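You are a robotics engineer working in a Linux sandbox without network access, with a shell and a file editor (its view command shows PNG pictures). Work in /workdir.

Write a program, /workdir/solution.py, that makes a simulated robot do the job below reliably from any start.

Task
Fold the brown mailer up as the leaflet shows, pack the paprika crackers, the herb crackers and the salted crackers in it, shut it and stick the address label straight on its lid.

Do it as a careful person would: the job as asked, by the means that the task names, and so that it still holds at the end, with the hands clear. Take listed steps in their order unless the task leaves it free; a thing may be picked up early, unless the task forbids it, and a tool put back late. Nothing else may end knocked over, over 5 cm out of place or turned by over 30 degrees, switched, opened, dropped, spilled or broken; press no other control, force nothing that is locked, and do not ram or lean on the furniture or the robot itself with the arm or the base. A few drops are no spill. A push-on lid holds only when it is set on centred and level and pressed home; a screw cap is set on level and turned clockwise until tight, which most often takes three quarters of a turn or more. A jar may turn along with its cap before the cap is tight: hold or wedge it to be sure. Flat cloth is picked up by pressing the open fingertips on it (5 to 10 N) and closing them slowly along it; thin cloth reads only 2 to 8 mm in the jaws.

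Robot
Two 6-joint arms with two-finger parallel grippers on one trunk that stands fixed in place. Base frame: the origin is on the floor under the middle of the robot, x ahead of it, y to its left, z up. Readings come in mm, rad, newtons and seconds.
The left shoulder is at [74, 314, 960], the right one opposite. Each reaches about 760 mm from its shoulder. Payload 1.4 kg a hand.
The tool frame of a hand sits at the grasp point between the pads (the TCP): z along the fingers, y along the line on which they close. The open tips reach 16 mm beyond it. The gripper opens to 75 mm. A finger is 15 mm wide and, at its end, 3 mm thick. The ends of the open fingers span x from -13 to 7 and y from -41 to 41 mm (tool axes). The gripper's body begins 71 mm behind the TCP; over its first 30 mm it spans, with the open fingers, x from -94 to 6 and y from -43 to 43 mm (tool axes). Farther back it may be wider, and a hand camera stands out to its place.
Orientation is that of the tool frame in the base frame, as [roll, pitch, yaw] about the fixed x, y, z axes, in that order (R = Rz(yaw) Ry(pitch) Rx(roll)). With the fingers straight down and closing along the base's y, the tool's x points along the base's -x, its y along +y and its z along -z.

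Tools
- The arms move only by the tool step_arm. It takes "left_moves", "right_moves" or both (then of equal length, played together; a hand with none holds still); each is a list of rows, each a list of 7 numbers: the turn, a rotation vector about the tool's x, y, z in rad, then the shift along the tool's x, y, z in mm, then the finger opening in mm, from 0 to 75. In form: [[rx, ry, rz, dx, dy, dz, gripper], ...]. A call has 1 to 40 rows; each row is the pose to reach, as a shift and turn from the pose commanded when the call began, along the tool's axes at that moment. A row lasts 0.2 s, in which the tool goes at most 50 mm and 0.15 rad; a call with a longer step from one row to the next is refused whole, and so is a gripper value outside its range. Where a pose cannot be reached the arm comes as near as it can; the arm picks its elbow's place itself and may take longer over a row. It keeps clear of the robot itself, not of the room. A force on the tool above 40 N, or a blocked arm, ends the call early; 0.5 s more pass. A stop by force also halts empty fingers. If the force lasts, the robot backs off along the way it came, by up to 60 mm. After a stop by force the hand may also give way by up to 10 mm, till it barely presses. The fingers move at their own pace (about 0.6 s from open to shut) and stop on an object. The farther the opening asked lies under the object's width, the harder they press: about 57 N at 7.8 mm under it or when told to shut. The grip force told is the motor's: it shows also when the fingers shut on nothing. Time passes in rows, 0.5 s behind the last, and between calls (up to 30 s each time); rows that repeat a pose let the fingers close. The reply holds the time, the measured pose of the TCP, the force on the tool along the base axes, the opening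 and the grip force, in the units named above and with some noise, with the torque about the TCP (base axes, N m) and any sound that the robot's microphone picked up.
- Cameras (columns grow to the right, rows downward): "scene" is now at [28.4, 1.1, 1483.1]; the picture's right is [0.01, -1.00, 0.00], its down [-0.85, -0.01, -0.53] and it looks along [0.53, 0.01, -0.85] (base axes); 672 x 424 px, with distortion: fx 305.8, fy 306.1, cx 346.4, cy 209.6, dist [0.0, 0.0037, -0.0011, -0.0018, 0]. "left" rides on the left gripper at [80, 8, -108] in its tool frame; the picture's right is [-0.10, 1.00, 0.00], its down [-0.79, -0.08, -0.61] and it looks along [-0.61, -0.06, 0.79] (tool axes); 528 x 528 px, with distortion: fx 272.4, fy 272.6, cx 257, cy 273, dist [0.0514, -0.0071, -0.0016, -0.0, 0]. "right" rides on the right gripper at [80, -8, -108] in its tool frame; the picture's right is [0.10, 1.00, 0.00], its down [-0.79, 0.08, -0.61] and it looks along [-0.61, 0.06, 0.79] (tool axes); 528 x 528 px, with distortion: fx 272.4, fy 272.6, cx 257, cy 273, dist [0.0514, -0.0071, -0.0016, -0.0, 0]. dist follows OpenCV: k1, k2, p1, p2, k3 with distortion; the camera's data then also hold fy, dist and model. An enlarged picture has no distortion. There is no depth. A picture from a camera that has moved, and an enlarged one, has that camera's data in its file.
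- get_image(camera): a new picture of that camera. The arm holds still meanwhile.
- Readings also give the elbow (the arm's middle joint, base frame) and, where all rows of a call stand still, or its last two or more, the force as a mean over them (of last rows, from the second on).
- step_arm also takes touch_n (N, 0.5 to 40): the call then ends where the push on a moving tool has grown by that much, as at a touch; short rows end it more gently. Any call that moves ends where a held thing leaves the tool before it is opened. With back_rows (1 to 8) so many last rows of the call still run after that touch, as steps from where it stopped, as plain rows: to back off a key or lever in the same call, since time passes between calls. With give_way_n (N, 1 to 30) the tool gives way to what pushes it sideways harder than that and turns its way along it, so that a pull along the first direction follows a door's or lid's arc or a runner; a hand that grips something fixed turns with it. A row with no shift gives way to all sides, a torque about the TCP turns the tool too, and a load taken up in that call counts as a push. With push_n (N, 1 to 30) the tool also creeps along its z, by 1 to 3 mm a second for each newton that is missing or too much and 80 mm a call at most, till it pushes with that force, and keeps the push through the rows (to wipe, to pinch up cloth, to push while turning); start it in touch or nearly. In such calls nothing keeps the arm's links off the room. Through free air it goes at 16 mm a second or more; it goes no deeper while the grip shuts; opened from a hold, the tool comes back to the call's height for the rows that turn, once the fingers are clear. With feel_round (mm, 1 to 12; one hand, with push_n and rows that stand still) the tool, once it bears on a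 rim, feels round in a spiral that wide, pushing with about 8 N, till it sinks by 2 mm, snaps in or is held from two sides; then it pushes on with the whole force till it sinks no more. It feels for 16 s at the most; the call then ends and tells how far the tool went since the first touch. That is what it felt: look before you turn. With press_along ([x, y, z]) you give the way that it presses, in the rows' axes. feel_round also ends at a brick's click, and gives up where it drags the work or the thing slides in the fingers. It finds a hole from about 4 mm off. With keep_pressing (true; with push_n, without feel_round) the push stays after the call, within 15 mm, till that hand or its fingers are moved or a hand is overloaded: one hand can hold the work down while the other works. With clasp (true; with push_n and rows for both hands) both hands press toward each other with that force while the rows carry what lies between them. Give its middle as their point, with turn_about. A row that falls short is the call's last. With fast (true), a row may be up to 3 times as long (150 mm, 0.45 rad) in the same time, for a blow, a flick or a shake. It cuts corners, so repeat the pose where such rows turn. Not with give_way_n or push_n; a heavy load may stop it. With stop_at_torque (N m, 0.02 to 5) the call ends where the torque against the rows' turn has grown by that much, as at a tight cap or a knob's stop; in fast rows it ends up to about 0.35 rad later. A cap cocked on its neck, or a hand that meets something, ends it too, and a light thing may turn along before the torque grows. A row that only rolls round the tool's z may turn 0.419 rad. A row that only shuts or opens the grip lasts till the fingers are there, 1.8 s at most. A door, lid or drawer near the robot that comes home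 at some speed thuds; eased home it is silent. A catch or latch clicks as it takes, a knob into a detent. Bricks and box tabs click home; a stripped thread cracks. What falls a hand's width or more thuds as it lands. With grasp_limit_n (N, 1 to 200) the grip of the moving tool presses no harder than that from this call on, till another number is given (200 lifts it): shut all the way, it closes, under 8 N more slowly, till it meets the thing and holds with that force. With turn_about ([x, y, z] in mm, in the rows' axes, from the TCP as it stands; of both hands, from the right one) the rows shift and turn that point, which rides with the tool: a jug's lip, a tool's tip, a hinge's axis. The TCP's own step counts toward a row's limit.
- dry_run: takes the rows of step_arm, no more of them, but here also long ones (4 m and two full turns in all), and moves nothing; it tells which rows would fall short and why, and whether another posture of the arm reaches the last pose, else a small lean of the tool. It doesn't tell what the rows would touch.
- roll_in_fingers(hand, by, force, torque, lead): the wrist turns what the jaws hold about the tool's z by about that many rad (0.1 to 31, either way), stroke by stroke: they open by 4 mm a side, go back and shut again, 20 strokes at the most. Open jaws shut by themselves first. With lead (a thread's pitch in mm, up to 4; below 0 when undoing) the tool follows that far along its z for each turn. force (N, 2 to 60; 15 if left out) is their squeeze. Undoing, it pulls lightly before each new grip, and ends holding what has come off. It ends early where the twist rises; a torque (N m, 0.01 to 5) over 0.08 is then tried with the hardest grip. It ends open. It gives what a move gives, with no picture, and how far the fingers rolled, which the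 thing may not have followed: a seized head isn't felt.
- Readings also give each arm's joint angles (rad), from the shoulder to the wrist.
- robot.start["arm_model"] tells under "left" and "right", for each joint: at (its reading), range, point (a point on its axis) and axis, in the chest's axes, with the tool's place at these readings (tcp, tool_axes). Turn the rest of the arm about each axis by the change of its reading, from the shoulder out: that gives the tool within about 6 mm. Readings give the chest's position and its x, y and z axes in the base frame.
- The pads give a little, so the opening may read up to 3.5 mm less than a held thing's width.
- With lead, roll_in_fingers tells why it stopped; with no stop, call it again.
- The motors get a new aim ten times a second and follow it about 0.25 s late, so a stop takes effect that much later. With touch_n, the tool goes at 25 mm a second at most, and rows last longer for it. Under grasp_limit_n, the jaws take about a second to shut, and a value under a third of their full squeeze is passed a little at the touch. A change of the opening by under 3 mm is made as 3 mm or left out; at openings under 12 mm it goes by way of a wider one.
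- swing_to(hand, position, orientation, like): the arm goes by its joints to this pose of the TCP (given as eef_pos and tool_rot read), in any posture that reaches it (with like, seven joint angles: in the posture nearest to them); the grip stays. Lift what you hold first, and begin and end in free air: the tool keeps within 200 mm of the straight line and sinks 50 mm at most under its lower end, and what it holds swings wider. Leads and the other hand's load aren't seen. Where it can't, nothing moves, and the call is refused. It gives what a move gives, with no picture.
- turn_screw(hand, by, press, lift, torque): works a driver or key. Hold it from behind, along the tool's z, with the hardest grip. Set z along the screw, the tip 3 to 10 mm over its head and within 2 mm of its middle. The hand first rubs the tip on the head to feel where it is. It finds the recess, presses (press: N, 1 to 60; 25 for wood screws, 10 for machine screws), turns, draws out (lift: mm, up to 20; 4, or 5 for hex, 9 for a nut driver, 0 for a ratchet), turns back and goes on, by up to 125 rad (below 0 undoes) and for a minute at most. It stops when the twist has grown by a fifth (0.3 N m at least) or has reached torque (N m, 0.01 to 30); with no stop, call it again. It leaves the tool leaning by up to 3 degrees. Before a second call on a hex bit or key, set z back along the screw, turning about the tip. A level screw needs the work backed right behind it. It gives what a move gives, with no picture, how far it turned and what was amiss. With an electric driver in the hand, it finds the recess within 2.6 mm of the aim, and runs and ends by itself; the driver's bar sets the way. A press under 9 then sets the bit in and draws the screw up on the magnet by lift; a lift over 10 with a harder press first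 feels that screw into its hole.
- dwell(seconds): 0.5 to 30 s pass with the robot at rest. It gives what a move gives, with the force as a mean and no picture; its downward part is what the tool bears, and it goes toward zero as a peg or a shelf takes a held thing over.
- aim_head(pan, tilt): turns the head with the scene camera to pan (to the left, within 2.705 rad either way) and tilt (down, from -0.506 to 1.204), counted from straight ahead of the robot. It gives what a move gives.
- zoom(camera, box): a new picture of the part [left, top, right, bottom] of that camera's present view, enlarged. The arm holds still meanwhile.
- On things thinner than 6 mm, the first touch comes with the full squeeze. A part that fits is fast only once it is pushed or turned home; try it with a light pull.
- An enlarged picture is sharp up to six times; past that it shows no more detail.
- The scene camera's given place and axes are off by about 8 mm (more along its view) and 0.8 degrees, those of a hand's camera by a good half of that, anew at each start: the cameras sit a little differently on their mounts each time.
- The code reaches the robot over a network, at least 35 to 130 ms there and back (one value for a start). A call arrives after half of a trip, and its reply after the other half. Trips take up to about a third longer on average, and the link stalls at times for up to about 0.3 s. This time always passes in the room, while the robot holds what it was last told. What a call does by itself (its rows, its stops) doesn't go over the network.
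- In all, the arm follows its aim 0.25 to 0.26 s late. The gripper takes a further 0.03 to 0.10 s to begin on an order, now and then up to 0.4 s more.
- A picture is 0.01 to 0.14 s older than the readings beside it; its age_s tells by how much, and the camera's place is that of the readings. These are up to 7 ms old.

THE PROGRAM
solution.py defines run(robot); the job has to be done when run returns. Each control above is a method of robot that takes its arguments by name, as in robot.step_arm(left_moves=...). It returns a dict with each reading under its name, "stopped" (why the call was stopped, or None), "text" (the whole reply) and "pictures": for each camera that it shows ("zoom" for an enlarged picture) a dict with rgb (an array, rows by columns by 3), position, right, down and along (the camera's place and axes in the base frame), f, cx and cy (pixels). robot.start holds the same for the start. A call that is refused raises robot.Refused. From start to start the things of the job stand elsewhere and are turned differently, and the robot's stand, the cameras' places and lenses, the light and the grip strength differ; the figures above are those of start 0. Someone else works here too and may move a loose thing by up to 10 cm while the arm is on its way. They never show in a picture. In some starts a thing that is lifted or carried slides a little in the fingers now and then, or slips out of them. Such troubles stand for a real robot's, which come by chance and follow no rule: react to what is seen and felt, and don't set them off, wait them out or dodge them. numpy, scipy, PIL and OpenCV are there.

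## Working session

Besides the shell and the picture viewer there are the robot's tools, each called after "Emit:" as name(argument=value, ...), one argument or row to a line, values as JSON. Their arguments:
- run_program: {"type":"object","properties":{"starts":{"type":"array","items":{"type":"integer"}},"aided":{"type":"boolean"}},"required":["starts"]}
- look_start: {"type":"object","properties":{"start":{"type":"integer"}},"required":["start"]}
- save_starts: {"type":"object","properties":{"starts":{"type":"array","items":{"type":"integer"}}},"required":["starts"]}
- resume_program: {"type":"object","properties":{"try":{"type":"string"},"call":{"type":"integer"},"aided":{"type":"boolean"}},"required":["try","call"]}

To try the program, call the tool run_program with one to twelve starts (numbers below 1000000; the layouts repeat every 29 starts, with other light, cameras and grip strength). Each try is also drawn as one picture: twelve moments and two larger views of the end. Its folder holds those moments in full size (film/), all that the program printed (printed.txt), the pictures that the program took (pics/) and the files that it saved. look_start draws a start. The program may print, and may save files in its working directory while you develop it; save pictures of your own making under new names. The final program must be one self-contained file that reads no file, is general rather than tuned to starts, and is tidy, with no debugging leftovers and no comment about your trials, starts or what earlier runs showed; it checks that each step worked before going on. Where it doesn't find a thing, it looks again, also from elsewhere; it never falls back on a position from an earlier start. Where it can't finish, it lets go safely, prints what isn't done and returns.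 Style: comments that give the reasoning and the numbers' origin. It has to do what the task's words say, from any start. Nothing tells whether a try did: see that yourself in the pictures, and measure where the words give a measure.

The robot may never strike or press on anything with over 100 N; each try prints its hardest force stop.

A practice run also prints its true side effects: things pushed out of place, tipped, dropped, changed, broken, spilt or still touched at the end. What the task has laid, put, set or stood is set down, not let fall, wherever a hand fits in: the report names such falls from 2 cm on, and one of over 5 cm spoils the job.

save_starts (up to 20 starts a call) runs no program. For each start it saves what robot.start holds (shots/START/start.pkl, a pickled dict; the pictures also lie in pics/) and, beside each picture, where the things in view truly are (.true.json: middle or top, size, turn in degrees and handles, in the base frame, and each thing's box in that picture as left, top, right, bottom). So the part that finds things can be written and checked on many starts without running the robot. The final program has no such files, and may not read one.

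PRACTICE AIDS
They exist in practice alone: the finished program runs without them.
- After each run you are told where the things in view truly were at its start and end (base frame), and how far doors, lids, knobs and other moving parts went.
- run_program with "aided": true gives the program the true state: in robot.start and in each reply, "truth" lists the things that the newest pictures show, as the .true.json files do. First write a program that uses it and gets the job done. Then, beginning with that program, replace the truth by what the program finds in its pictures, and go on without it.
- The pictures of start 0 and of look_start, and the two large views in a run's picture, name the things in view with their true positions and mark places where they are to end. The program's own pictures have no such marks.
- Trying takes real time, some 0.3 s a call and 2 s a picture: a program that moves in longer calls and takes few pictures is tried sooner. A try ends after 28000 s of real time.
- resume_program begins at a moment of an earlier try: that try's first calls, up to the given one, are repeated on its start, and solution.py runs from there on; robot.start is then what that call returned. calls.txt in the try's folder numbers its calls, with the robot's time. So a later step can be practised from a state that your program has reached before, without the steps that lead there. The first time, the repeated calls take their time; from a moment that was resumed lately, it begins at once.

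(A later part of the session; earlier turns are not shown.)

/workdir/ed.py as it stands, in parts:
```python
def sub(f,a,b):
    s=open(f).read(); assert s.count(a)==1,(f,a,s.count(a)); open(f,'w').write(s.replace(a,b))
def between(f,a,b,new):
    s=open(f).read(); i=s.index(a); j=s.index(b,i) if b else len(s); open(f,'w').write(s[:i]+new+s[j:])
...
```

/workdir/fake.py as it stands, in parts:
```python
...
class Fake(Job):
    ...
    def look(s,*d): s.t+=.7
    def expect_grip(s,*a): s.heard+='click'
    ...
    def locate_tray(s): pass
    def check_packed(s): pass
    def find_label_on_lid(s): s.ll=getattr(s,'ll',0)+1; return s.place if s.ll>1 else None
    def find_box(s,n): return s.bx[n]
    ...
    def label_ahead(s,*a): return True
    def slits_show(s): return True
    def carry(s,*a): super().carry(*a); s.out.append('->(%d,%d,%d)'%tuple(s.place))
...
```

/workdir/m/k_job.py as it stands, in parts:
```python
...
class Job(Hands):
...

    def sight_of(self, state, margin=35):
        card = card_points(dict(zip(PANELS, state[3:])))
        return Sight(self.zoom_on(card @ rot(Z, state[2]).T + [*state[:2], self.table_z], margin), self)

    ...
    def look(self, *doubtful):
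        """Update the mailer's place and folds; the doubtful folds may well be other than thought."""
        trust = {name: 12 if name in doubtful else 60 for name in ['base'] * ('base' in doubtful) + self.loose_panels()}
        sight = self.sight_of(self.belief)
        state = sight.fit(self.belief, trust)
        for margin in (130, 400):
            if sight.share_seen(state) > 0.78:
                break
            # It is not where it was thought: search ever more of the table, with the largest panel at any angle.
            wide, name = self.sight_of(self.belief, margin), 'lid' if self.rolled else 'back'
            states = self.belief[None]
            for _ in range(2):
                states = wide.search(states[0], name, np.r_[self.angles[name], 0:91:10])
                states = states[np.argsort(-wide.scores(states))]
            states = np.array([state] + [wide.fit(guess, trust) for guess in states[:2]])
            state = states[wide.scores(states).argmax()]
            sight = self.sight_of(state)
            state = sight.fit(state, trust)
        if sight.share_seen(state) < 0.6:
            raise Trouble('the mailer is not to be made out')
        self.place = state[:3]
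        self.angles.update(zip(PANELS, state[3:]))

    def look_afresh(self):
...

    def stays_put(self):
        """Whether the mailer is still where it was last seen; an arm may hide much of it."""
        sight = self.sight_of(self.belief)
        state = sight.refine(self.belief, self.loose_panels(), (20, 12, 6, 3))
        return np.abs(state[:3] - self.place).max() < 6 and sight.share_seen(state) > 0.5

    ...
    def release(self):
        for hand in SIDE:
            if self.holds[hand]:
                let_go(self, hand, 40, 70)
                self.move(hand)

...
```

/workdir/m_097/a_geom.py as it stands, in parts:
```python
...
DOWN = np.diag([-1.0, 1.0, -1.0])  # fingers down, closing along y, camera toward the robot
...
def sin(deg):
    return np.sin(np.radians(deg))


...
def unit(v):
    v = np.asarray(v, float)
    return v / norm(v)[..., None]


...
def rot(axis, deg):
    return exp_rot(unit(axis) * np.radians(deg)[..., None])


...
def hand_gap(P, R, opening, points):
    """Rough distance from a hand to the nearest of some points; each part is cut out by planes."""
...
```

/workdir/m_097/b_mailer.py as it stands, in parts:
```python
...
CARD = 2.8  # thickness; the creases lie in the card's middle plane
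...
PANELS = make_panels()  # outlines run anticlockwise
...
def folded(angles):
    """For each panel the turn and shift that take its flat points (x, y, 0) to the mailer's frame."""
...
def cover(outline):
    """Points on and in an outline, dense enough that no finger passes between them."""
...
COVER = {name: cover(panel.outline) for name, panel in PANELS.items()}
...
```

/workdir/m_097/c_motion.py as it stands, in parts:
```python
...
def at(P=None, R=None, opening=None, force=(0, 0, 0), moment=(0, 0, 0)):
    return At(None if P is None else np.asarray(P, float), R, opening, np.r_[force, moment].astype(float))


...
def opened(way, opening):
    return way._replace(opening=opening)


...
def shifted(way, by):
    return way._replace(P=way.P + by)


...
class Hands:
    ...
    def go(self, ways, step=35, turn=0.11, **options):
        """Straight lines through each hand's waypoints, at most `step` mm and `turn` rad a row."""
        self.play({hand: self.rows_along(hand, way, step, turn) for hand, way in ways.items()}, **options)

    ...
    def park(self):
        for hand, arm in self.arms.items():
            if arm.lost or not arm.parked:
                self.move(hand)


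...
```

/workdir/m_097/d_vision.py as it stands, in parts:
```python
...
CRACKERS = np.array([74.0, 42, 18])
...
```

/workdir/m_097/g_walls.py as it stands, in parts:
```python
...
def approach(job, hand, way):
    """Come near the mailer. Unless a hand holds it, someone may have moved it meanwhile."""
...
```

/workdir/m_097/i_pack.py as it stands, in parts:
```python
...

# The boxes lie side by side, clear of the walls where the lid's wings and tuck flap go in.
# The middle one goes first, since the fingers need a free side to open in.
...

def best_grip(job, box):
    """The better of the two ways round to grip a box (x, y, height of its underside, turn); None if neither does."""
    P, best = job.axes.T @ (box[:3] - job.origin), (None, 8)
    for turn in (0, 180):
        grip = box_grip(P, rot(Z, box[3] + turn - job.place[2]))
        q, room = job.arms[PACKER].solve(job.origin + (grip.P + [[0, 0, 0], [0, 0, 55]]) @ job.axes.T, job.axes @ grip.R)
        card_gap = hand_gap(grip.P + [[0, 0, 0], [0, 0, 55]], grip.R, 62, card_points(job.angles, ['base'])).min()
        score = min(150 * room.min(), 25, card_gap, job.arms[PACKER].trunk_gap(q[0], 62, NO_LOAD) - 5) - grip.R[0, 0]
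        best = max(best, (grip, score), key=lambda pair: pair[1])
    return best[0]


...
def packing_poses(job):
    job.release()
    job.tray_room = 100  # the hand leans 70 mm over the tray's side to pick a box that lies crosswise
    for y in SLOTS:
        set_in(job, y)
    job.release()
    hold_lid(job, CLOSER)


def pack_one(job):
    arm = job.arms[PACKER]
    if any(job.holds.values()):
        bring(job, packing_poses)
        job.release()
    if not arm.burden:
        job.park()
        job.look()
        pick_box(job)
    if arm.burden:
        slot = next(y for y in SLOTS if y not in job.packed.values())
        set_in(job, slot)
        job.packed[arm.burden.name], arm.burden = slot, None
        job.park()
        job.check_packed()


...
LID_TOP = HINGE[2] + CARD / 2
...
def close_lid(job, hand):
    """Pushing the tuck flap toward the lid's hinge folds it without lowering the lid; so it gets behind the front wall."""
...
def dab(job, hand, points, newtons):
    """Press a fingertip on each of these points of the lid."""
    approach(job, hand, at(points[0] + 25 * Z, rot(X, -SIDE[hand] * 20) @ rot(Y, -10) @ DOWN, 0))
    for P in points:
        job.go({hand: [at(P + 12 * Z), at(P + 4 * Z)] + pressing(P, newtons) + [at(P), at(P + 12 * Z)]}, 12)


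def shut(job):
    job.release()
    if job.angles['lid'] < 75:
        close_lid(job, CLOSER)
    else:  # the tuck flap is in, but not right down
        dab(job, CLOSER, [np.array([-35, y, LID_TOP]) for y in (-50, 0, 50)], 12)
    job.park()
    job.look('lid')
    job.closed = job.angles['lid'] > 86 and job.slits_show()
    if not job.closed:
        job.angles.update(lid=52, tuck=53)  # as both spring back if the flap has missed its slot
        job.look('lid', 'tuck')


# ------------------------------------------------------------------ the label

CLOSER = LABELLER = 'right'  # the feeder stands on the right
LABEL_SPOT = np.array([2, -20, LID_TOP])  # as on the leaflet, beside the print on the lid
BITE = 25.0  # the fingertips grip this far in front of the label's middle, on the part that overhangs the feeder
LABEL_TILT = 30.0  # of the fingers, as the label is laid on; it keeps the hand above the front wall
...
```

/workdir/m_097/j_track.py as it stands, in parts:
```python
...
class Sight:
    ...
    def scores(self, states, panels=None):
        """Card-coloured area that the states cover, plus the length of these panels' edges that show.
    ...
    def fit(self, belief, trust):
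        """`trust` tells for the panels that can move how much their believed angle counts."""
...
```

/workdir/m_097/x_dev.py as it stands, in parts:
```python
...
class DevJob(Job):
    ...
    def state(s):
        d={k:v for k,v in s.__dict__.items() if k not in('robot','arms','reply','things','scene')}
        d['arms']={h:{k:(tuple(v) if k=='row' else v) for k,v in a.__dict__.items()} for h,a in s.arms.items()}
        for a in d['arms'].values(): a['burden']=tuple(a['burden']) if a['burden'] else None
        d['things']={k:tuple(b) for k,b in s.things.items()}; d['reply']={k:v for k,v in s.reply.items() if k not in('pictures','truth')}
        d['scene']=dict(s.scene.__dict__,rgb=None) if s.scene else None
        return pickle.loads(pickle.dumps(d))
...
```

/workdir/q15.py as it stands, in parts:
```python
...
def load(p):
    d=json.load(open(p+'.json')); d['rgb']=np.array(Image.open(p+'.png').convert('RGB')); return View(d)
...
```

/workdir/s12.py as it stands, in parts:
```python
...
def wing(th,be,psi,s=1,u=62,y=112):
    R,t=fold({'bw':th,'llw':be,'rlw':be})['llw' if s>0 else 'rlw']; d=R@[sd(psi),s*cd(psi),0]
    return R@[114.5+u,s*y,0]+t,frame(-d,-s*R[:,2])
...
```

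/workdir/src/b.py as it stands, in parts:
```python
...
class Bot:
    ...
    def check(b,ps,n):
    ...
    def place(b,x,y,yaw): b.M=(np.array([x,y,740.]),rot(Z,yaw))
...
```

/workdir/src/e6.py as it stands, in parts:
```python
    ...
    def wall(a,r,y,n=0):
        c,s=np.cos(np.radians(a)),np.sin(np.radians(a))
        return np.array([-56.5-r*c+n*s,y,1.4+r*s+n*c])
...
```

```bash
cd /workdir; cat > e.py <<'E'
from ed import *
between(I,"# The boxes lie side by side","def best_grip",'''# The boxes lie side by side, clear of the walls where the lid's wings and tuck flap go in; the left wing will
# lean in by 14 degrees, to 73 mm from the middle. The middle box goes first, as the fingers need a free side.
SLOTS = (0, -52, 42)
SLOT_X = 11.0  # leaves 7 mm to the back wall
PACKER = 'left'  # the tray stands on the left
BOX_WIDTH = 37, 46  # what the jaws read on a box


def box_grip(P, R):
    """For a box with the middle of its underside at P: the hand leans back, away from the upright lid."""
    return at(P + R @ [-3, 0, 7], R @ rot(Y, -35) @ DOWN, 62)


def slot_grip(slot, y, roll, x=SLOT_X, turn=0):
    """At the sides the hand rolls inward, so that its outer finger clears the wall."""
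    roll *= np.sign(slot)
    P = np.array([x, y, CARD + CRACKERS[1] / 2 * abs(sin(roll))])
    return opened(box_grip(P, rot(Z, turn) @ rot(X, roll)), 0)


def reach_in(job, grip):
    job.go({PACKER: [shifted(grip, [-12, 0, 70]), shifted(grip, 15 * Z)]}, 20)
    job.go({PACKER: [shifted(grip, 3 * Z)]}, 5)


def set_down(job, slot):
    """Slide the box to its slot just above the base; the inner finger pushes the middle box along if need be."""
    grip = slot_grip(slot, slot, 8)
    job.go({PACKER: [shifted(grip, 3 * Z), grip, at(force=-Z)]}, 5)
    job.go({PACKER: [at(opening=47)] * 5 + [at(grip.P + [-15, 0, 60]), at(grip.P + [-40, 0, 95])]}, 20)


def set_in(job, slot):
    """A side box goes in close to the wall, where no finger can land on the middle box."""
    entry = slot_grip(slot, 55 * np.sign(slot), 14)
    approach(job, PACKER, shifted(entry, [-25, 0, 100]))
    job.expect_grip(PACKER, *BOX_WIDTH)
    reach_in(job, entry)
    set_down(job, slot)


def shift_box(job, slot, x, y, turn):
    """Grip a packed box again and move it to its slot. Nearer than x = 0, the hand would meet the front wall."""
    grip = opened(slot_grip(slot, y, 10, np.clip(x, 0, SLOT_X), turn), 52)
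    approach(job, PACKER, shifted(grip, [-25, 0, 100]))
    reach_in(job, grip)
    job.go({PACKER: [grip] + [opened(grip, 0)] * 2})
    job.expect_grip(PACKER, *BOX_WIDTH)
    set_down(job, slot)


''')
sub(I,"""    for y in SLOTS:
        set_in(job, y)
""","""    for slot in SLOTS:
        set_in(job, slot)
""")
sub(I,"""        job.park()
        job.check_packed()
""","""    for _ in range(2):  # a box may have slid in the fingers
        job.park()
        stray = job.stray_box()
        if stray is None:
            break
        shift_box(job, *stray)
    job.park()
""")
between(K,"    def check_packed","    def slits_show",'''    def stray_box(self):
        """Slot, x, y and turn of a packed box that would be in the way of the next one, the tuck flap or the left wing.
        One that lies nowhere near its slot has to be packed anew."""
        self.look()
        for name, slot in list(self.packed.items()):
            box = self.find_box(name, packed=True)
            if box is not None:
                (x, y, _), turn = (box[:3] - self.origin) @ self.axes, (box[3] - self.place[2] + 90) % 180 - 90
                if abs(x) > 40 or abs(y - slot) > 30 or abs(turn) > 35:
                    del self.packed[name]
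                elif x < -10 or y > 51 or abs(y - slot) > 16 or abs(turn) > 15:
                    return slot, x, y, turn
        return None

''')
sub(K,"""    def stays_put(self):""","""    def reconsider(self, **angles):
        \"\"\"Believe these angles instead, if the picture fits them better.\"\"\"
        sight, guess = self.sight_of(self.belief), np.r_[self.place, list({**self.angles, **angles}.values())]
        states = np.array([self.belief, sight.fit(guess, dict.fromkeys(angles, 12))])
        self.believe(states[sight.scores(states).argmax()])

    def stays_put(self):""")
sub(K,"""        self.place = state[:3]
        self.angles.update(zip(PANELS, state[3:]))
""","""        self.believe(state)
""")
sub(K,"""    def sight_of(self, state, margin=35):""","""    def believe(self, state):
        self.place = state[:3]
        self.angles.update(zip(PANELS, state[3:]))

    def sight_of(self, state, margin=35):""")
between(I,"def shut(job):","# ------------------------------------------------------------------ the label",'''def shut(job):
    job.release()
    if job.angles['lid'] < 63:
        close_lid(job, CLOSER)
    else:  # the tuck flap is in, but not right down; to close it anew would only drag the mailer along
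        dab(job, CLOSER, [np.array([-35, y, LID_TOP]) for y in (-50, 0, 50)], 12)
    job.park()
    job.look('lid')
    missed = {'lid': 52, 'tuck': 53}  # as both spring back if the flap has missed its slot
    if job.angles['lid'] <= 86:
        job.reconsider(**missed)
    elif job.slits_show():
        job.closed = True
    else:
        job.angles.update(missed)
        job.look(*missed)


''')
E
python3 e.py; sed -i 's/def check_packed(s): pass/def stray_box(s): pass/' fake.py; grep -n -A22 "^def pack_one" m/i_pack.py; cat > q25.py <<'E'
from ld import *
a=dict.fromkeys(PANELS,90.); a.update({'base':0,'lid':-1,'tuck':0,'left wing':0,'right wing':0,'front':89})
def pts(names):
    return np.vstack([(np.pad(cover(PANELS[n].outline,2)[:,:2],((0,0),(0,1))) if 0 else COVER[n])@folded(a)[n][0].T+folded(a)[n][1] for n in names])
G={'side':pts(['left inner','right inner','left top','right top']),'front':pts(['front']),'lid':pts(['back','lid','tuck'])}
def show(t,g,op): print(t,np.round(g.P),{k:round(float(min(hand_gap(g.P+d,g.R,op,p) for d in np.array([[0,0,0],[0,0,3],[0,0,15],[-6,0,42],[-12,0,70]]))),1) for k,p in G.items()})
for s in SLOTS:
    show('entry',slot_grip(s,55*np.sign(s),14),41.3); show('final',slot_grip(s,s,8),47)
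show('shift',slot_grip(0,0,10,0),52); show('shift',slot_grip(42,54,10),52)
E
python3 q25.py; python3 - <<'E'
exec(open('/workdir/ld.py').read())
def loads(path):
    with open(path,'rb') as f:
        while True:
            try: yield pickle.load(f)
            except EOFError: return
for st in (16,18,23):
  for n,name,d,T in loads(f'/workdir/runs/089_start{st}/check.pkl'):
    if name=='pack cracker box 1': print(st,n,d['reply']['time'],sorted(d) if st==16 else '',d.get('progress'))
E
```

```text
116:def pack_one(job):
117-    arm = job.arms[PACKER]
118-    if any(job.holds.values()):
119-        bring(job, packing_poses)
120-        job.release()
121-    if not arm.burden:
122-        job.park()
123-        job.look()
124-        pick_box(job)
125-    if arm.burden:
126-        slot = next(y for y in SLOTS if y not in job.packed.values())
127-        set_in(job, slot)
128-        job.packed[arm.burden.name], arm.burden = slot, None
129-    for _ in range(2):  # a box may have slid in the fingers
130-        job.park()
131-        stray = job.stray_box()
132-        if stray is None:
133-            break
134-        shift_box(job, *stray)
135-    job.park()
136-
137-
138-# ------------------------------------------------------------------ the lid
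entry [ 8.  0. 10.] {'side': 45.5, 'front': 18.5, 'lid': 13.7}
final [ 8.  0. 10.] {'side': 43.0, 'front': 18.5, 'lid': 13.7}
entry [  8. -53.  15.] {'side': 10.2, 'front': 12.3, 'lid': 12.5}
final [  8. -51.  13.] {'side': 4.2, 'front': 15.0, 'lid': 12.3}
entry [ 8. 53. 15.] {'side': 10.2, 'front': 12.3, 'lid': 12.5}
final [ 8. 41. 13.] {'side': 12.0, 'front': 15.2, 'lid': 12.3}
shift [-3.  0. 10.] {'side': 40.5, 'front': 9.5, 'lid': 23.7}
shift [ 8. 53. 13.] {'side': 3.9, 'front': 14.0, 'lid': 12.3}
16 215 492.2 ['angles', 'arms', 'closed', 'edge_x', 'eyes', 'gauge', 'heard', 'holds', 'labelled', 'lead', 'margin', 'packed', 'place', 'progress', 'reply', 'rolled', 'scene', 'scene_shift', 'scene_turn', 'seen', 'share', 'shown', 'sights', 'table_z', 'things', 'tucked', 'zooms'] 9
18 207 445.4  9
23 208 450.1  9
```

```bash
cd /workdir; sed -i 's/entry = slot_grip(slot, 55 \* np.sign(slot), 14)/entry = slot_grip(slot, 56 * np.sign(slot), 14)/' m/i_pack.py; cat >> m/x_dev.py <<'E'
if CFG.get('stray'):
    _bg=best_grip
    def best_grip(job,box):
        g=_bg(job,box)
        return shifted(g,26*unit(g.R[:,2]*[1,1,0])) if g and not job.packed else g
    _sd=set_down
    def set_down(job,slot):
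        if isinstance(job,Job) and slot>0 and not hasattr(job,'strayed'): job.strayed=1; slot=55
        _sd(job,slot)
E
bash mk.sh "dict(troubles=2,tries=3,wall=600,until=\"fold the lid's flaps\",stray=True,resume=(('089_start18',207),))"
```

```text
2950 solution.py
```

Emit:
resume_program(
  try="089_start18",
  call=207,
  aided=true,
)

```text
start 18: the program ran to its end; ended at 562 s after 83 calls; force stops 0; side effects: none; picture: runs/098_start18/film.png
truly, at the start (base frame, mm): brown mailer middle [408.0, 41.0, 741.0], turned -87.0 degrees; paprika crackers middle [580.0, 267.0, 753.0], turned 7.0 degrees; brown mailer inside top [412.0, 41.0, 743.0], turned -87.0 degrees; herb crackers middle [575.0, 342.0, 753.0], turned 0.0 degrees; salted crackers middle [570.0, 417.0, 753.0], turned 6.0 degrees; address label middle [425.0, -366.0, 815.0], turned -86.0 degrees; brown mailer right front ear middle [331.0, -84.0, 741.0], turned to -0.0 degrees (shut 90.0, open 0.0); brown mailer front wall middle [323.0, 36.0, 741.0], turned to 0.0 degrees (shut 90.0, open 0.0); brown mailer right outer wall middle [416.0, -87.0, 741.0], turned to -0.0 degrees (shut 90.0, open 0.0); brown mailer right wall top middle [418.0, -119.0, 741.0], turned to 0.0 degrees (shut 90.0, open 0.0); brown mailer right inner wall middle [420.0, -151.0, 741.0], turned to 0.0 degrees (shut 90.0, open 0.0); brown mailer left front ear middle [317.0, 155.0, 741.0], turned to -0.0 degrees (shut 90.0, open 0.0); brown mailer right back ear middle [500.0, -74.0, 741.0], turned to 0.0 degrees (shut 90.0, open 0.0); brown mailer back wall middle [494.0, 46.0, 741.0], turned to -0.0 degrees (shut 90.0, open 0.0); brown mailer left outer wall middle [401.0, 168.0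, 741.0], turned to -0.0 degrees (shut 90.0, open 0.0); brown mailer left wall top middle [399.0, 200.0, 741.0], turned to 0.0 degrees (shut 90.0, open 0.0)
truly, at the end (base frame, mm): brown mailer middle [373.0, 22.0, 741.0], turned -88.0 degrees; paprika crackers middle [368.0, 14.0, 752.0], turned 2.0 degrees; brown mailer inside top [377.0, 23.0, 743.0], turned -88.0 degrees; herb crackers middle [391.0, -28.0, 752.0], turned 2.0 degrees; salted crackers middle [388.0, 67.0, 752.0], turned 2.0 degrees; address label middle [425.0, -366.0, 815.0], turned -86.0 degrees; label feeder middle [468.0, -363.0, 777.0], turned -86.0 degrees; brown mailer left lid wing middle [428.0, 133.0, 855.0], turned to -1.2 degrees (shut 90.0, open 0.0); brown mailer right lid wing middle [436.0, -83.0, 855.0], turned to -1.9 degrees (shut 90.0, open 0.0); brown mailer left wall top middle [369.0, 118.0, 799.0], turned to 92.7 degrees (shut 90.0, open 0.0); brown mailer tuck flap middle [433.0, 25.0, 935.0], turned to 0.2 degrees (shut 90.0, open 0.0); order tray middle [575.0, 342.0, 746.0], turned 4.0 degrees; brown mailer left outer wall middle [369.0, 121.0, 771.0], turned to 89.5 degrees (shut 90.0, open 0.0); brown mailer left inner wall middle [369.0, 114.0, 771.0], turned to 86.5 degrees (shut 90.0, open 0.0); brown mailer right wall top middle [377.0, -73.0, 799.0], turned to 93.2 degrees (shut 90.0, open 0.0); brown mailer left front ear middle [337.0, 116.0, 769.0], turned to 89.5 degrees (shut 90.0, open 0.0)
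truly, parts that move: brown mailer right front ear turns from 90 (shut) to 0 (open) degrees: -0 at the start, -0 to 144.8 on the way, 89.5 at the end; brown mailer front wall turns from 90 (shut) to 0 (open) degrees: 0 at the start, -3.9 to 129.2 on the way, 89.4 at the end; brown mailer right outer wall turns from 90 (shut) to 0 (open) degrees: -0 at the start, -0 to 90.3 on the way, 89.5 at the end; brown mailer right wall top turns from 90 (shut) to 0 (open) degrees: 0 at the start, -0.1 to 98.3 on the way, 93.2 at the end; brown mailer right inner wall turns from 90 (shut) to 0 (open) degrees: 0 at the start, 0 to 110.4 on the way, 86.1 at the end; brown mailer left front ear turns from 90 (shut) to 0 (open) degrees: -0 at the start, -0 to 143.8 on the way, 89.5 at the end; brown mailer right back ear turns from 90 (shut) to 0 (open) degrees: 0 at the start, -0.8 to 151.8 on the way, 89.5 at the end; brown mailer back wall turns from 90 (shut) to 0 (open) degrees: -0 at the start, -1.7 to 89.3 on the way, 89.3 at the end
quit at fold the lid's flaps t 562 wall 320
```

```bash
cd /workdir; d=$(ls -dt runs/*/ | head -1); echo $d; grep -v "BOX.*False\|park\|STAYS" $d/log.txt | cut -c1-170
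```

```text
runs/098_start18/
resumed 089_start18 207 pack cracker box 1 445.4 445.4
===== pack cracker box 1 call 207 t 445 wall 0 [385.7  70.2  -5.8]
carry left [385.7  70.2  -5.8] -> [350.    0.2  -5. ]
208 448s carry/carry x6 L(-9,95,28) e(2,17,0) F(0,7,1) w8.9 off(11,20,5) tilt 0  
209 450s release/let_go x7 L(-38,95,91) e(1,0,2) F(1,0,-1) w39.9 off(12,20,7) tilt 0  
210 453s release/move x9 L(-2,390,339) e(-2,0,2) F(-1,0,-2) w39.9 F=89 B=89  
212 LOOK _run_code/pack_one 1.3s sh0.97  moved [14.8 18.7  7.5] err [ 1.   0.2 -0.7] 
217 461s pick_box/move x9 L(243,238,66) e(-3,1,-1) F(-2,0,0) w61.7 off(-1,0,1) tilt 0  
219 462s pack_one/pick_box x5 L(242,237,11) e(-1,0,-1) F(0,1,1) w61.7   
220 465s pack_one/pick_box x2 L(242,237,11) e(-2,0,-3) F(-1,0,2) w41.2   
221 466s pack_one/pick_box x3 L(242,237,71) e(0,0,-3) F(-1,1,-1) w41.2 papri(222,233,72|4,0)  
222 471s approach/move x19 L(-17,0,110) e(-1,1,-2) F(1,0,0) w41.2 papri(-38,0,110|-1,0)  
224 473s set_in/reach_in x5 L(8,0,25) e(-2,5,-4) F(0,1,1) w41.2 papri(-15,4,28|0,15)  
225 474s set_in/reach_in x3 L(8,0,13) e(-1,2,0) F(0,1,2) w41.2 papri(-14,3,21|0,15)  
226 475s set_down/set_down x3 L(8,0,10) e(0,1,3) F(-2,2,6) w41.2 off(1,-2,1) tilt 0  
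227 478s set_down/set_down x12 L(-32,0,105) e(-2,2,-3) F(1,0,-1) w47.2 papri(-15,2,11|0,0)  
229 LOOK pack_one/stray_box 0.2s sh0.97  moved [ 1.6 -1.6  0.1] err [ 0.5  0.6 -0.7] 
230 BOX paprika True [-16.7   3.9   2.8   0.4] err [-7.4 -2.6  0. ]
231 485s approach/move x10 L(-28,4,110) e(-5,-2,-1) F(0,1,0) w52.1   
233 486s shift_box/reach_in x5 L(-3,4,25) e(-3,2,-1) F(0,-1,1) w52.1   
234 488s shift_box/reach_in x3 L(-3,4,13) e(-2,2,-2) F(1,-1,1) w52.1   
235 489s pack_one/shift_box x3 L(-3,4,10) e(-2,2,-3) F(1,0,1) w41.6 papri(-16,5,11|0,0)  
236 491s set_down/set_down x5 L(8,0,10) e(-2,3,-3) F(-1,0,3) w41.6 papri(-5,2,11|0,0)  
237 494s set_down/set_down x12 L(-32,0,105) e(-2,3,-4) F(0,0,-1) w46.5   
239 LOOK pack_one/stray_box 0.3s sh0.97  moved [ 0.1  0.1 -0. ] err [ 0.6  0.7 -0.7] 
240 BOX paprika True [-6.1  2.5  2.8  0.4] err [-7.7 -3.3  0. ]
===== pack cracker box 2 call 240 t 497 wall 142 [366.5  17.4   2.6]
241 LOOK _run_code/pack_one 0.3s sh0.97  moved [-0.1 -0.1 -0. ] err [ 0.5  0.6 -0.7] 
245 500s pick_box/move x8 L(214,312,66) e(-3,-2,-3) F(-1,1,1) w61.7   
247 502s pack_one/pick_box x5 L(211,312,11) e(-2,-2,-3) F(-1,-1,1) w61.7   
248 504s pack_one/pick_box x2 L(211,312,11) e(-3,-2,-3) F(-1,1,1) w41.2   
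249 506s pack_one/pick_box x3 L(211,312,71) e(-2,-2,-1) F(0,1,-1) w41.2 herb(219,307,73|-3,0)  
250 511s approach/move x20 L(-17,-54,115) e(-3,0,-3) F(0,0,-1) w41.2 herb(-12,-53,114|0,13)  
252 513s set_in/reach_in x5 L(8,-54,30) e(-2,1,-3) F(0,1,-1) w41.2 herb(14,-52,29|0,13)  
253 514s set_in/reach_in x3 L(8,-54,18) e(-1,2,-3) F(1,0,0) w41.2 herb(14,-51,18|0,14)  
254 515s set_down/set_down x3 L(8,-51,13) e(-2,2,-2) F(0,1,3) w41.2 herb(15,-46,14|0,8)  
255 518s set_down/set_down x12 L(-32,-51,108) e(0,0,0) F(0,-1,0) w47.2 off(0,0,1) tilt 0 papri(-5,4,11|1,0) herb(16,-48,11|0,0)  
257 LOOK pack_one/stray_box 0.2s sh0.97  moved [ 0.   0.8 -0. ] err [ 0.5  0.4 -0.7] 
258 BOX paprika True [-6.2  4.8  2.8  1.5] err [-7.  -3.4  0. ]
259 BOX herb True [ 15.3 -48.    2.8   0.5] err [-8.2 -3.2  0. ]
===== pack cracker box 3 call 259 t 522 wall 204 [366.4  18.1   2.5]
260 LOOK _run_code/pack_one 0.3s sh0.97  moved [-0.  0.  0.] err [ 0.5  0.4 -0.7] 
263 525s pick_box/move x8 L(213,386,66) e(2,1,2) F(-1,1,-1) w62.0   
265 527s pack_one/pick_box x5 L(210,388,11) e(-2,-1,-1) F(1,0,0) w62.0   
266 529s pack_one/pick_box x2 L(210,388,11) e(-3,-1,-2) F(0,0,1) w41.2   
267 530s pack_one/pick_box x3 L(210,388,71) e(-1,-1,-2) F(2,0,-1) w41.2 salte(219,384,72|3,0)  
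268 535s approach/move x16 L(-17,54,115) e(0,1,-3) F(-1,2,-2) w41.2 salte(-9,55,114|0,14)  
270 537s set_in/reach_in x5 L(8,54,30) e(-2,2,-3) F(-1,1,0) w41.2 salte(14,55,29|0,15)  
271 538s set_in/reach_in x3 L(8,54,18) e(-1,2,-2) F(0,0,2) w41.2 salte(15,55,17|0,15)  
272 539s set_down/set_down x3 L(8,54,13) e(-1,3,-2) F(-2,1,6) w41.2 salte(15,55,14|0,8)  
273 542s set_down/set_down x12 L(-32,54,108) e(-2,2,-1) F(1,-2,-1) w47.2 papri(-5,0,12|-1,0) salte(14,55,12|1,0)  
275 LOOK pack_one/stray_box 0.3s sh0.97  moved [-0.3  0.9 -0.4] err [ 0.2  0.3 -0.1] 
276 BOX paprika True [-6.5  0.7  2.8 -2.1] err [-7.4 -3.5 -1. ]
277 BOX herb True [ 15.4 -48.6   2.8  -0.1] err [-7.7 -2.9 -1. ]
278 BOX salted True [14.9 56.4  2.8  1.9] err [-7.1 -3.1  1. ]
279 549s approach/move x9 L(-17,55,113) e(-3,-3,0) F(-1,3,0) w52.1   
281 551s shift_box/reach_in x5 L(8,55,28) e(-1,1,-2) F(0,0,2) w52.1   
282 552s shift_box/reach_in x3 L(8,55,16) e(-1,1,-2) F(0,1,0) w52.1   
283 554s pack_one/shift_box x3 L(8,55,13) e(-1,1,-2) F(0,0,1) w42.9   
284 555s set_down/set_down x5 L(8,41,13) e(-1,2,0) F(0,1,2) w42.9 papri(-6,-6,12|-1,0) salte(16,43,14|0,2)  
285 558s set_down/set_down x12 L(-32,41,108) e(-1,2,0) F(1,-2,-1) w46.9   
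287 LOOK pack_one/stray_box 0.3s sh0.97  moved [ 0.1 -0.3  0. ] err [ 0.3  1.1 -0.1] 
288 BOX paprika True [-5.8 -8.4  2.8  0.9] err [-7.3 -3.9  1. ]
289 BOX herb True [ 15.7 -50.3   2.8   0.9] err [-7.3 -3.   1. ]
290 BOX salted True [16.3 44.4  2.8 -1.1] err [-7.2 -3.3 -1. ]
===== fold the lid's flaps call 290 t 562 wall 320 [366.2  18.7   2.1]
```

```bash
cd /workdir; cat mk.sh; ls m; wc -l m/*.py; uptime; nproc
```

```text
# usage: bash mk.sh "dict(...)"  -> dev build; no argument -> final build
cd /workdir
if [ -z "$1" ]; then cat m/[a-w]_*.py > solution.py; else (cat m/[a-w]_*.py; echo "CFG=$1"; cat m/x_dev.py) > solution.py; fi
python3 -c "exec(open('solution.py').read())" && wc -l solution.py
a_geom.py
b_mailer.py
c_motion.py
d_vision.py
e_calib.py
f_plan.py
g_walls.py
h_sides.py
i_pack.py
j_track.py
k_job.py
x_collect.py
x_dev.py
   228 m/a_geom.py
    99 m/b_mailer.py
   382 m/c_motion.py
   168 m/d_vision.py
   176 m/e_calib.py
   141 m/f_plan.py
   298 m/g_walls.py
   284 m/h_sides.py
   429 m/i_pack.py
   198 m/j_track.py
   361 m/k_job.py
    29 m/x_collect.py
   185 m/x_dev.py
  2978 total
 05:17:35 up 21:21,  0 users,  load average: 0.07, 0.06, 0.06
2
```

```bash
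cd /workdir; diff -r m_097 m | head -700
```

```text
diff -r m_097/i_pack.py m/i_pack.py
3,5c3,6
< # The boxes lie side by side, clear of the walls where the lid's wings and tuck flap go in.
< # The middle one goes first, since the fingers need a free side to open in.
< SLOTS = (0, -49, 49)
---
> # The boxes lie side by side, clear of the walls where the lid's wings and tuck flap go in; the left wing will
> # lean in by 14 degrees, to 73 mm from the middle. The middle box goes first, as the fingers need a free side.
> SLOTS = (0, -52, 42)
> SLOT_X = 11.0  # leaves 7 mm to the back wall
12c13
<     return at(P + R @ [5, 0, 7], R @ rot(Y, -35) @ DOWN, 62)
---
>     return at(P + R @ [-3, 0, 7], R @ rot(Y, -35) @ DOWN, 62)
15,17c16,20
< def slot_grip(y):
<     """At the sides the hand rolls inward a little, so that its outer finger clears the wall."""
<     return opened(box_grip(np.array([4, y, CARD + 2.5 * abs(np.sign(y))]), rot(X, 7 * np.sign(y))), 0)
---
> def slot_grip(slot, y, roll, x=SLOT_X, turn=0):
>     """At the sides the hand rolls inward, so that its outer finger clears the wall."""
>     roll *= np.sign(slot)
>     P = np.array([x, y, CARD + CRACKERS[1] / 2 * abs(sin(roll))])
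>     return opened(box_grip(P, rot(Z, turn) @ rot(X, roll)), 0)
20,21c23,46
< def set_in(job, y):
<     grip = slot_grip(y)
---
> def reach_in(job, grip):
>     job.go({PACKER: [shifted(grip, [-12, 0, 70]), shifted(grip, 15 * Z)]}, 20)
>     job.go({PACKER: [shifted(grip, 3 * Z)]}, 5)
> 
> 
> def set_down(job, slot):
>     """Slide the box to its slot just above the base; the inner finger pushes the middle box along if need be."""
>     grip = slot_grip(slot, slot, 8)
>     job.go({PACKER: [shifted(grip, 3 * Z), grip, at(force=-Z)]}, 5)
>     job.go({PACKER: [at(opening=47)] * 5 + [at(grip.P + [-15, 0, 60]), at(grip.P + [-40, 0, 95])]}, 20)
> 
> 
> def set_in(job, slot):
>     """A side box goes in close to the wall, where no finger can land on the middle box."""
>     entry = slot_grip(slot, 56 * np.sign(slot), 14)
>     approach(job, PACKER, shifted(entry, [-25, 0, 100]))
>     job.expect_grip(PACKER, *BOX_WIDTH)
>     reach_in(job, entry)
>     set_down(job, slot)
> 
> 
> def shift_box(job, slot, x, y, turn):
>     """Grip a packed box again and move it to its slot. Nearer than x = 0, the hand would meet the front wall."""
>     grip = opened(slot_grip(slot, y, 10, np.clip(x, 0, SLOT_X), turn), 52)
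22a48,49
>     reach_in(job, grip)
>     job.go({PACKER: [grip] + [opened(grip, 0)] * 2})
24,28c51
<     job.go({PACKER: [shifted(grip, [-20, 0, 70]), shifted(grip, 15 * Z)]}, 20)
<     job.go({PACKER: [grip, at(force=-Z)]}, 5)
<     # The left wing will lean in by 14 degrees, so the open jaws nudge the left box out of its way.
<     P = grip.P - 9 * Y * (y > 0)
<     job.go({PACKER: [at(opening=47)] * 3 + [at(P)] * 2 + [at(P + [-15, 0, 60]), at(P + [-40, 0, 95])]}, 20)
---
>     set_down(job, slot)
87,88c110,111
<     for y in SLOTS:
<         set_in(job, y)
---
>     for slot in SLOTS:
>         set_in(job, slot)
105a129
>     for _ in range(2):  # a box may have slid in the fingers
107c131,135
<         job.check_packed()
---
>         stray = job.stray_box()
>         if stray is None:
>             break
>         shift_box(job, *stray)
>     job.park()
296c324
<     if job.angles['lid'] < 75:
---
>     if job.angles['lid'] < 63:
298c326
<     else:  # the tuck flap is in, but not right down
---
>     else:  # the tuck flap is in, but not right down; to close it anew would only drag the mailer along
302,305c330,337
<     job.closed = job.angles['lid'] > 86 and job.slits_show()
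<     if not job.closed:
<         job.angles.update(lid=52, tuck=53)  # as both spring back if the flap has missed its slot
<         job.look('lid', 'tuck')
---
>     missed = {'lid': 52, 'tuck': 53}  # as both spring back if the flap has missed its slot
>     if job.angles['lid'] <= 86:
>         job.reconsider(**missed)
>     elif job.slits_show():
>         job.closed = True
>     else:
>         job.angles.update(missed)
>         job.look(*missed)
diff -r m_097/k_job.py m/k_job.py
104a105,108
>     def believe(self, state):
>         self.place = state[:3]
>         self.angles.update(zip(PANELS, state[3:]))
> 
134,135c138
<         self.place = state[:3]
<         self.angles.update(zip(PANELS, state[3:]))
---
>         self.believe(state)
139a143,148
>     def reconsider(self, **angles):
>         """Believe these angles instead, if the picture fits them better."""
>         sight, guess = self.sight_of(self.belief), np.r_[self.place, list({**self.angles, **angles}.values())]
>         states = np.array([self.belief, sight.fit(guess, dict.fromkeys(angles, 12))])
>         self.believe(states[sight.scores(states).argmax()])
> 
188,189c197,199
<     def check_packed(self):
<         """A box that is seen to lie away from its slot would be in the lid's way; it has to be packed anew."""
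---
>     def stray_box(self):
>         """Slot, x, y and turn of a packed box that would be in the way of the next one, the tuck flap or the left wing.
>         One that lies nowhere near its slot has to be packed anew."""
194,195c204,205
<                 x, y, _ = (box[:3] - self.origin) @ self.axes
<                 if abs(x - 4) > 14 or abs(y - slot) > 16 or abs(sin(box[3] - self.place[2])) > sin(18):
---
>                 (x, y, _), turn = (box[:3] - self.origin) @ self.axes, (box[3] - self.place[2] + 90) % 180 - 90
>                 if abs(x) > 40 or abs(y - slot) > 30 or abs(turn) > 35:
196a207,209
>                 elif x < -10 or y > 51 or abs(y - slot) > 16 or abs(turn) > 15:
>                     return slot, x, y, turn
>         return None
diff -r m_097/x_dev.py m/x_dev.py
176a177,185
> if CFG.get('stray'):
>     _bg=best_grip
>     def best_grip(job,box):
>         g=_bg(job,box)
>         return shifted(g,26*unit(g.R[:,2]*[1,1,0])) if g and not job.packed else g
>     _sd=set_down
>     def set_down(job,slot):
>         if isinstance(job,Job) and slot>0 and not hasattr(job,'strayed'): job.strayed=1; slot=55
>         _sd(job,slot)
```

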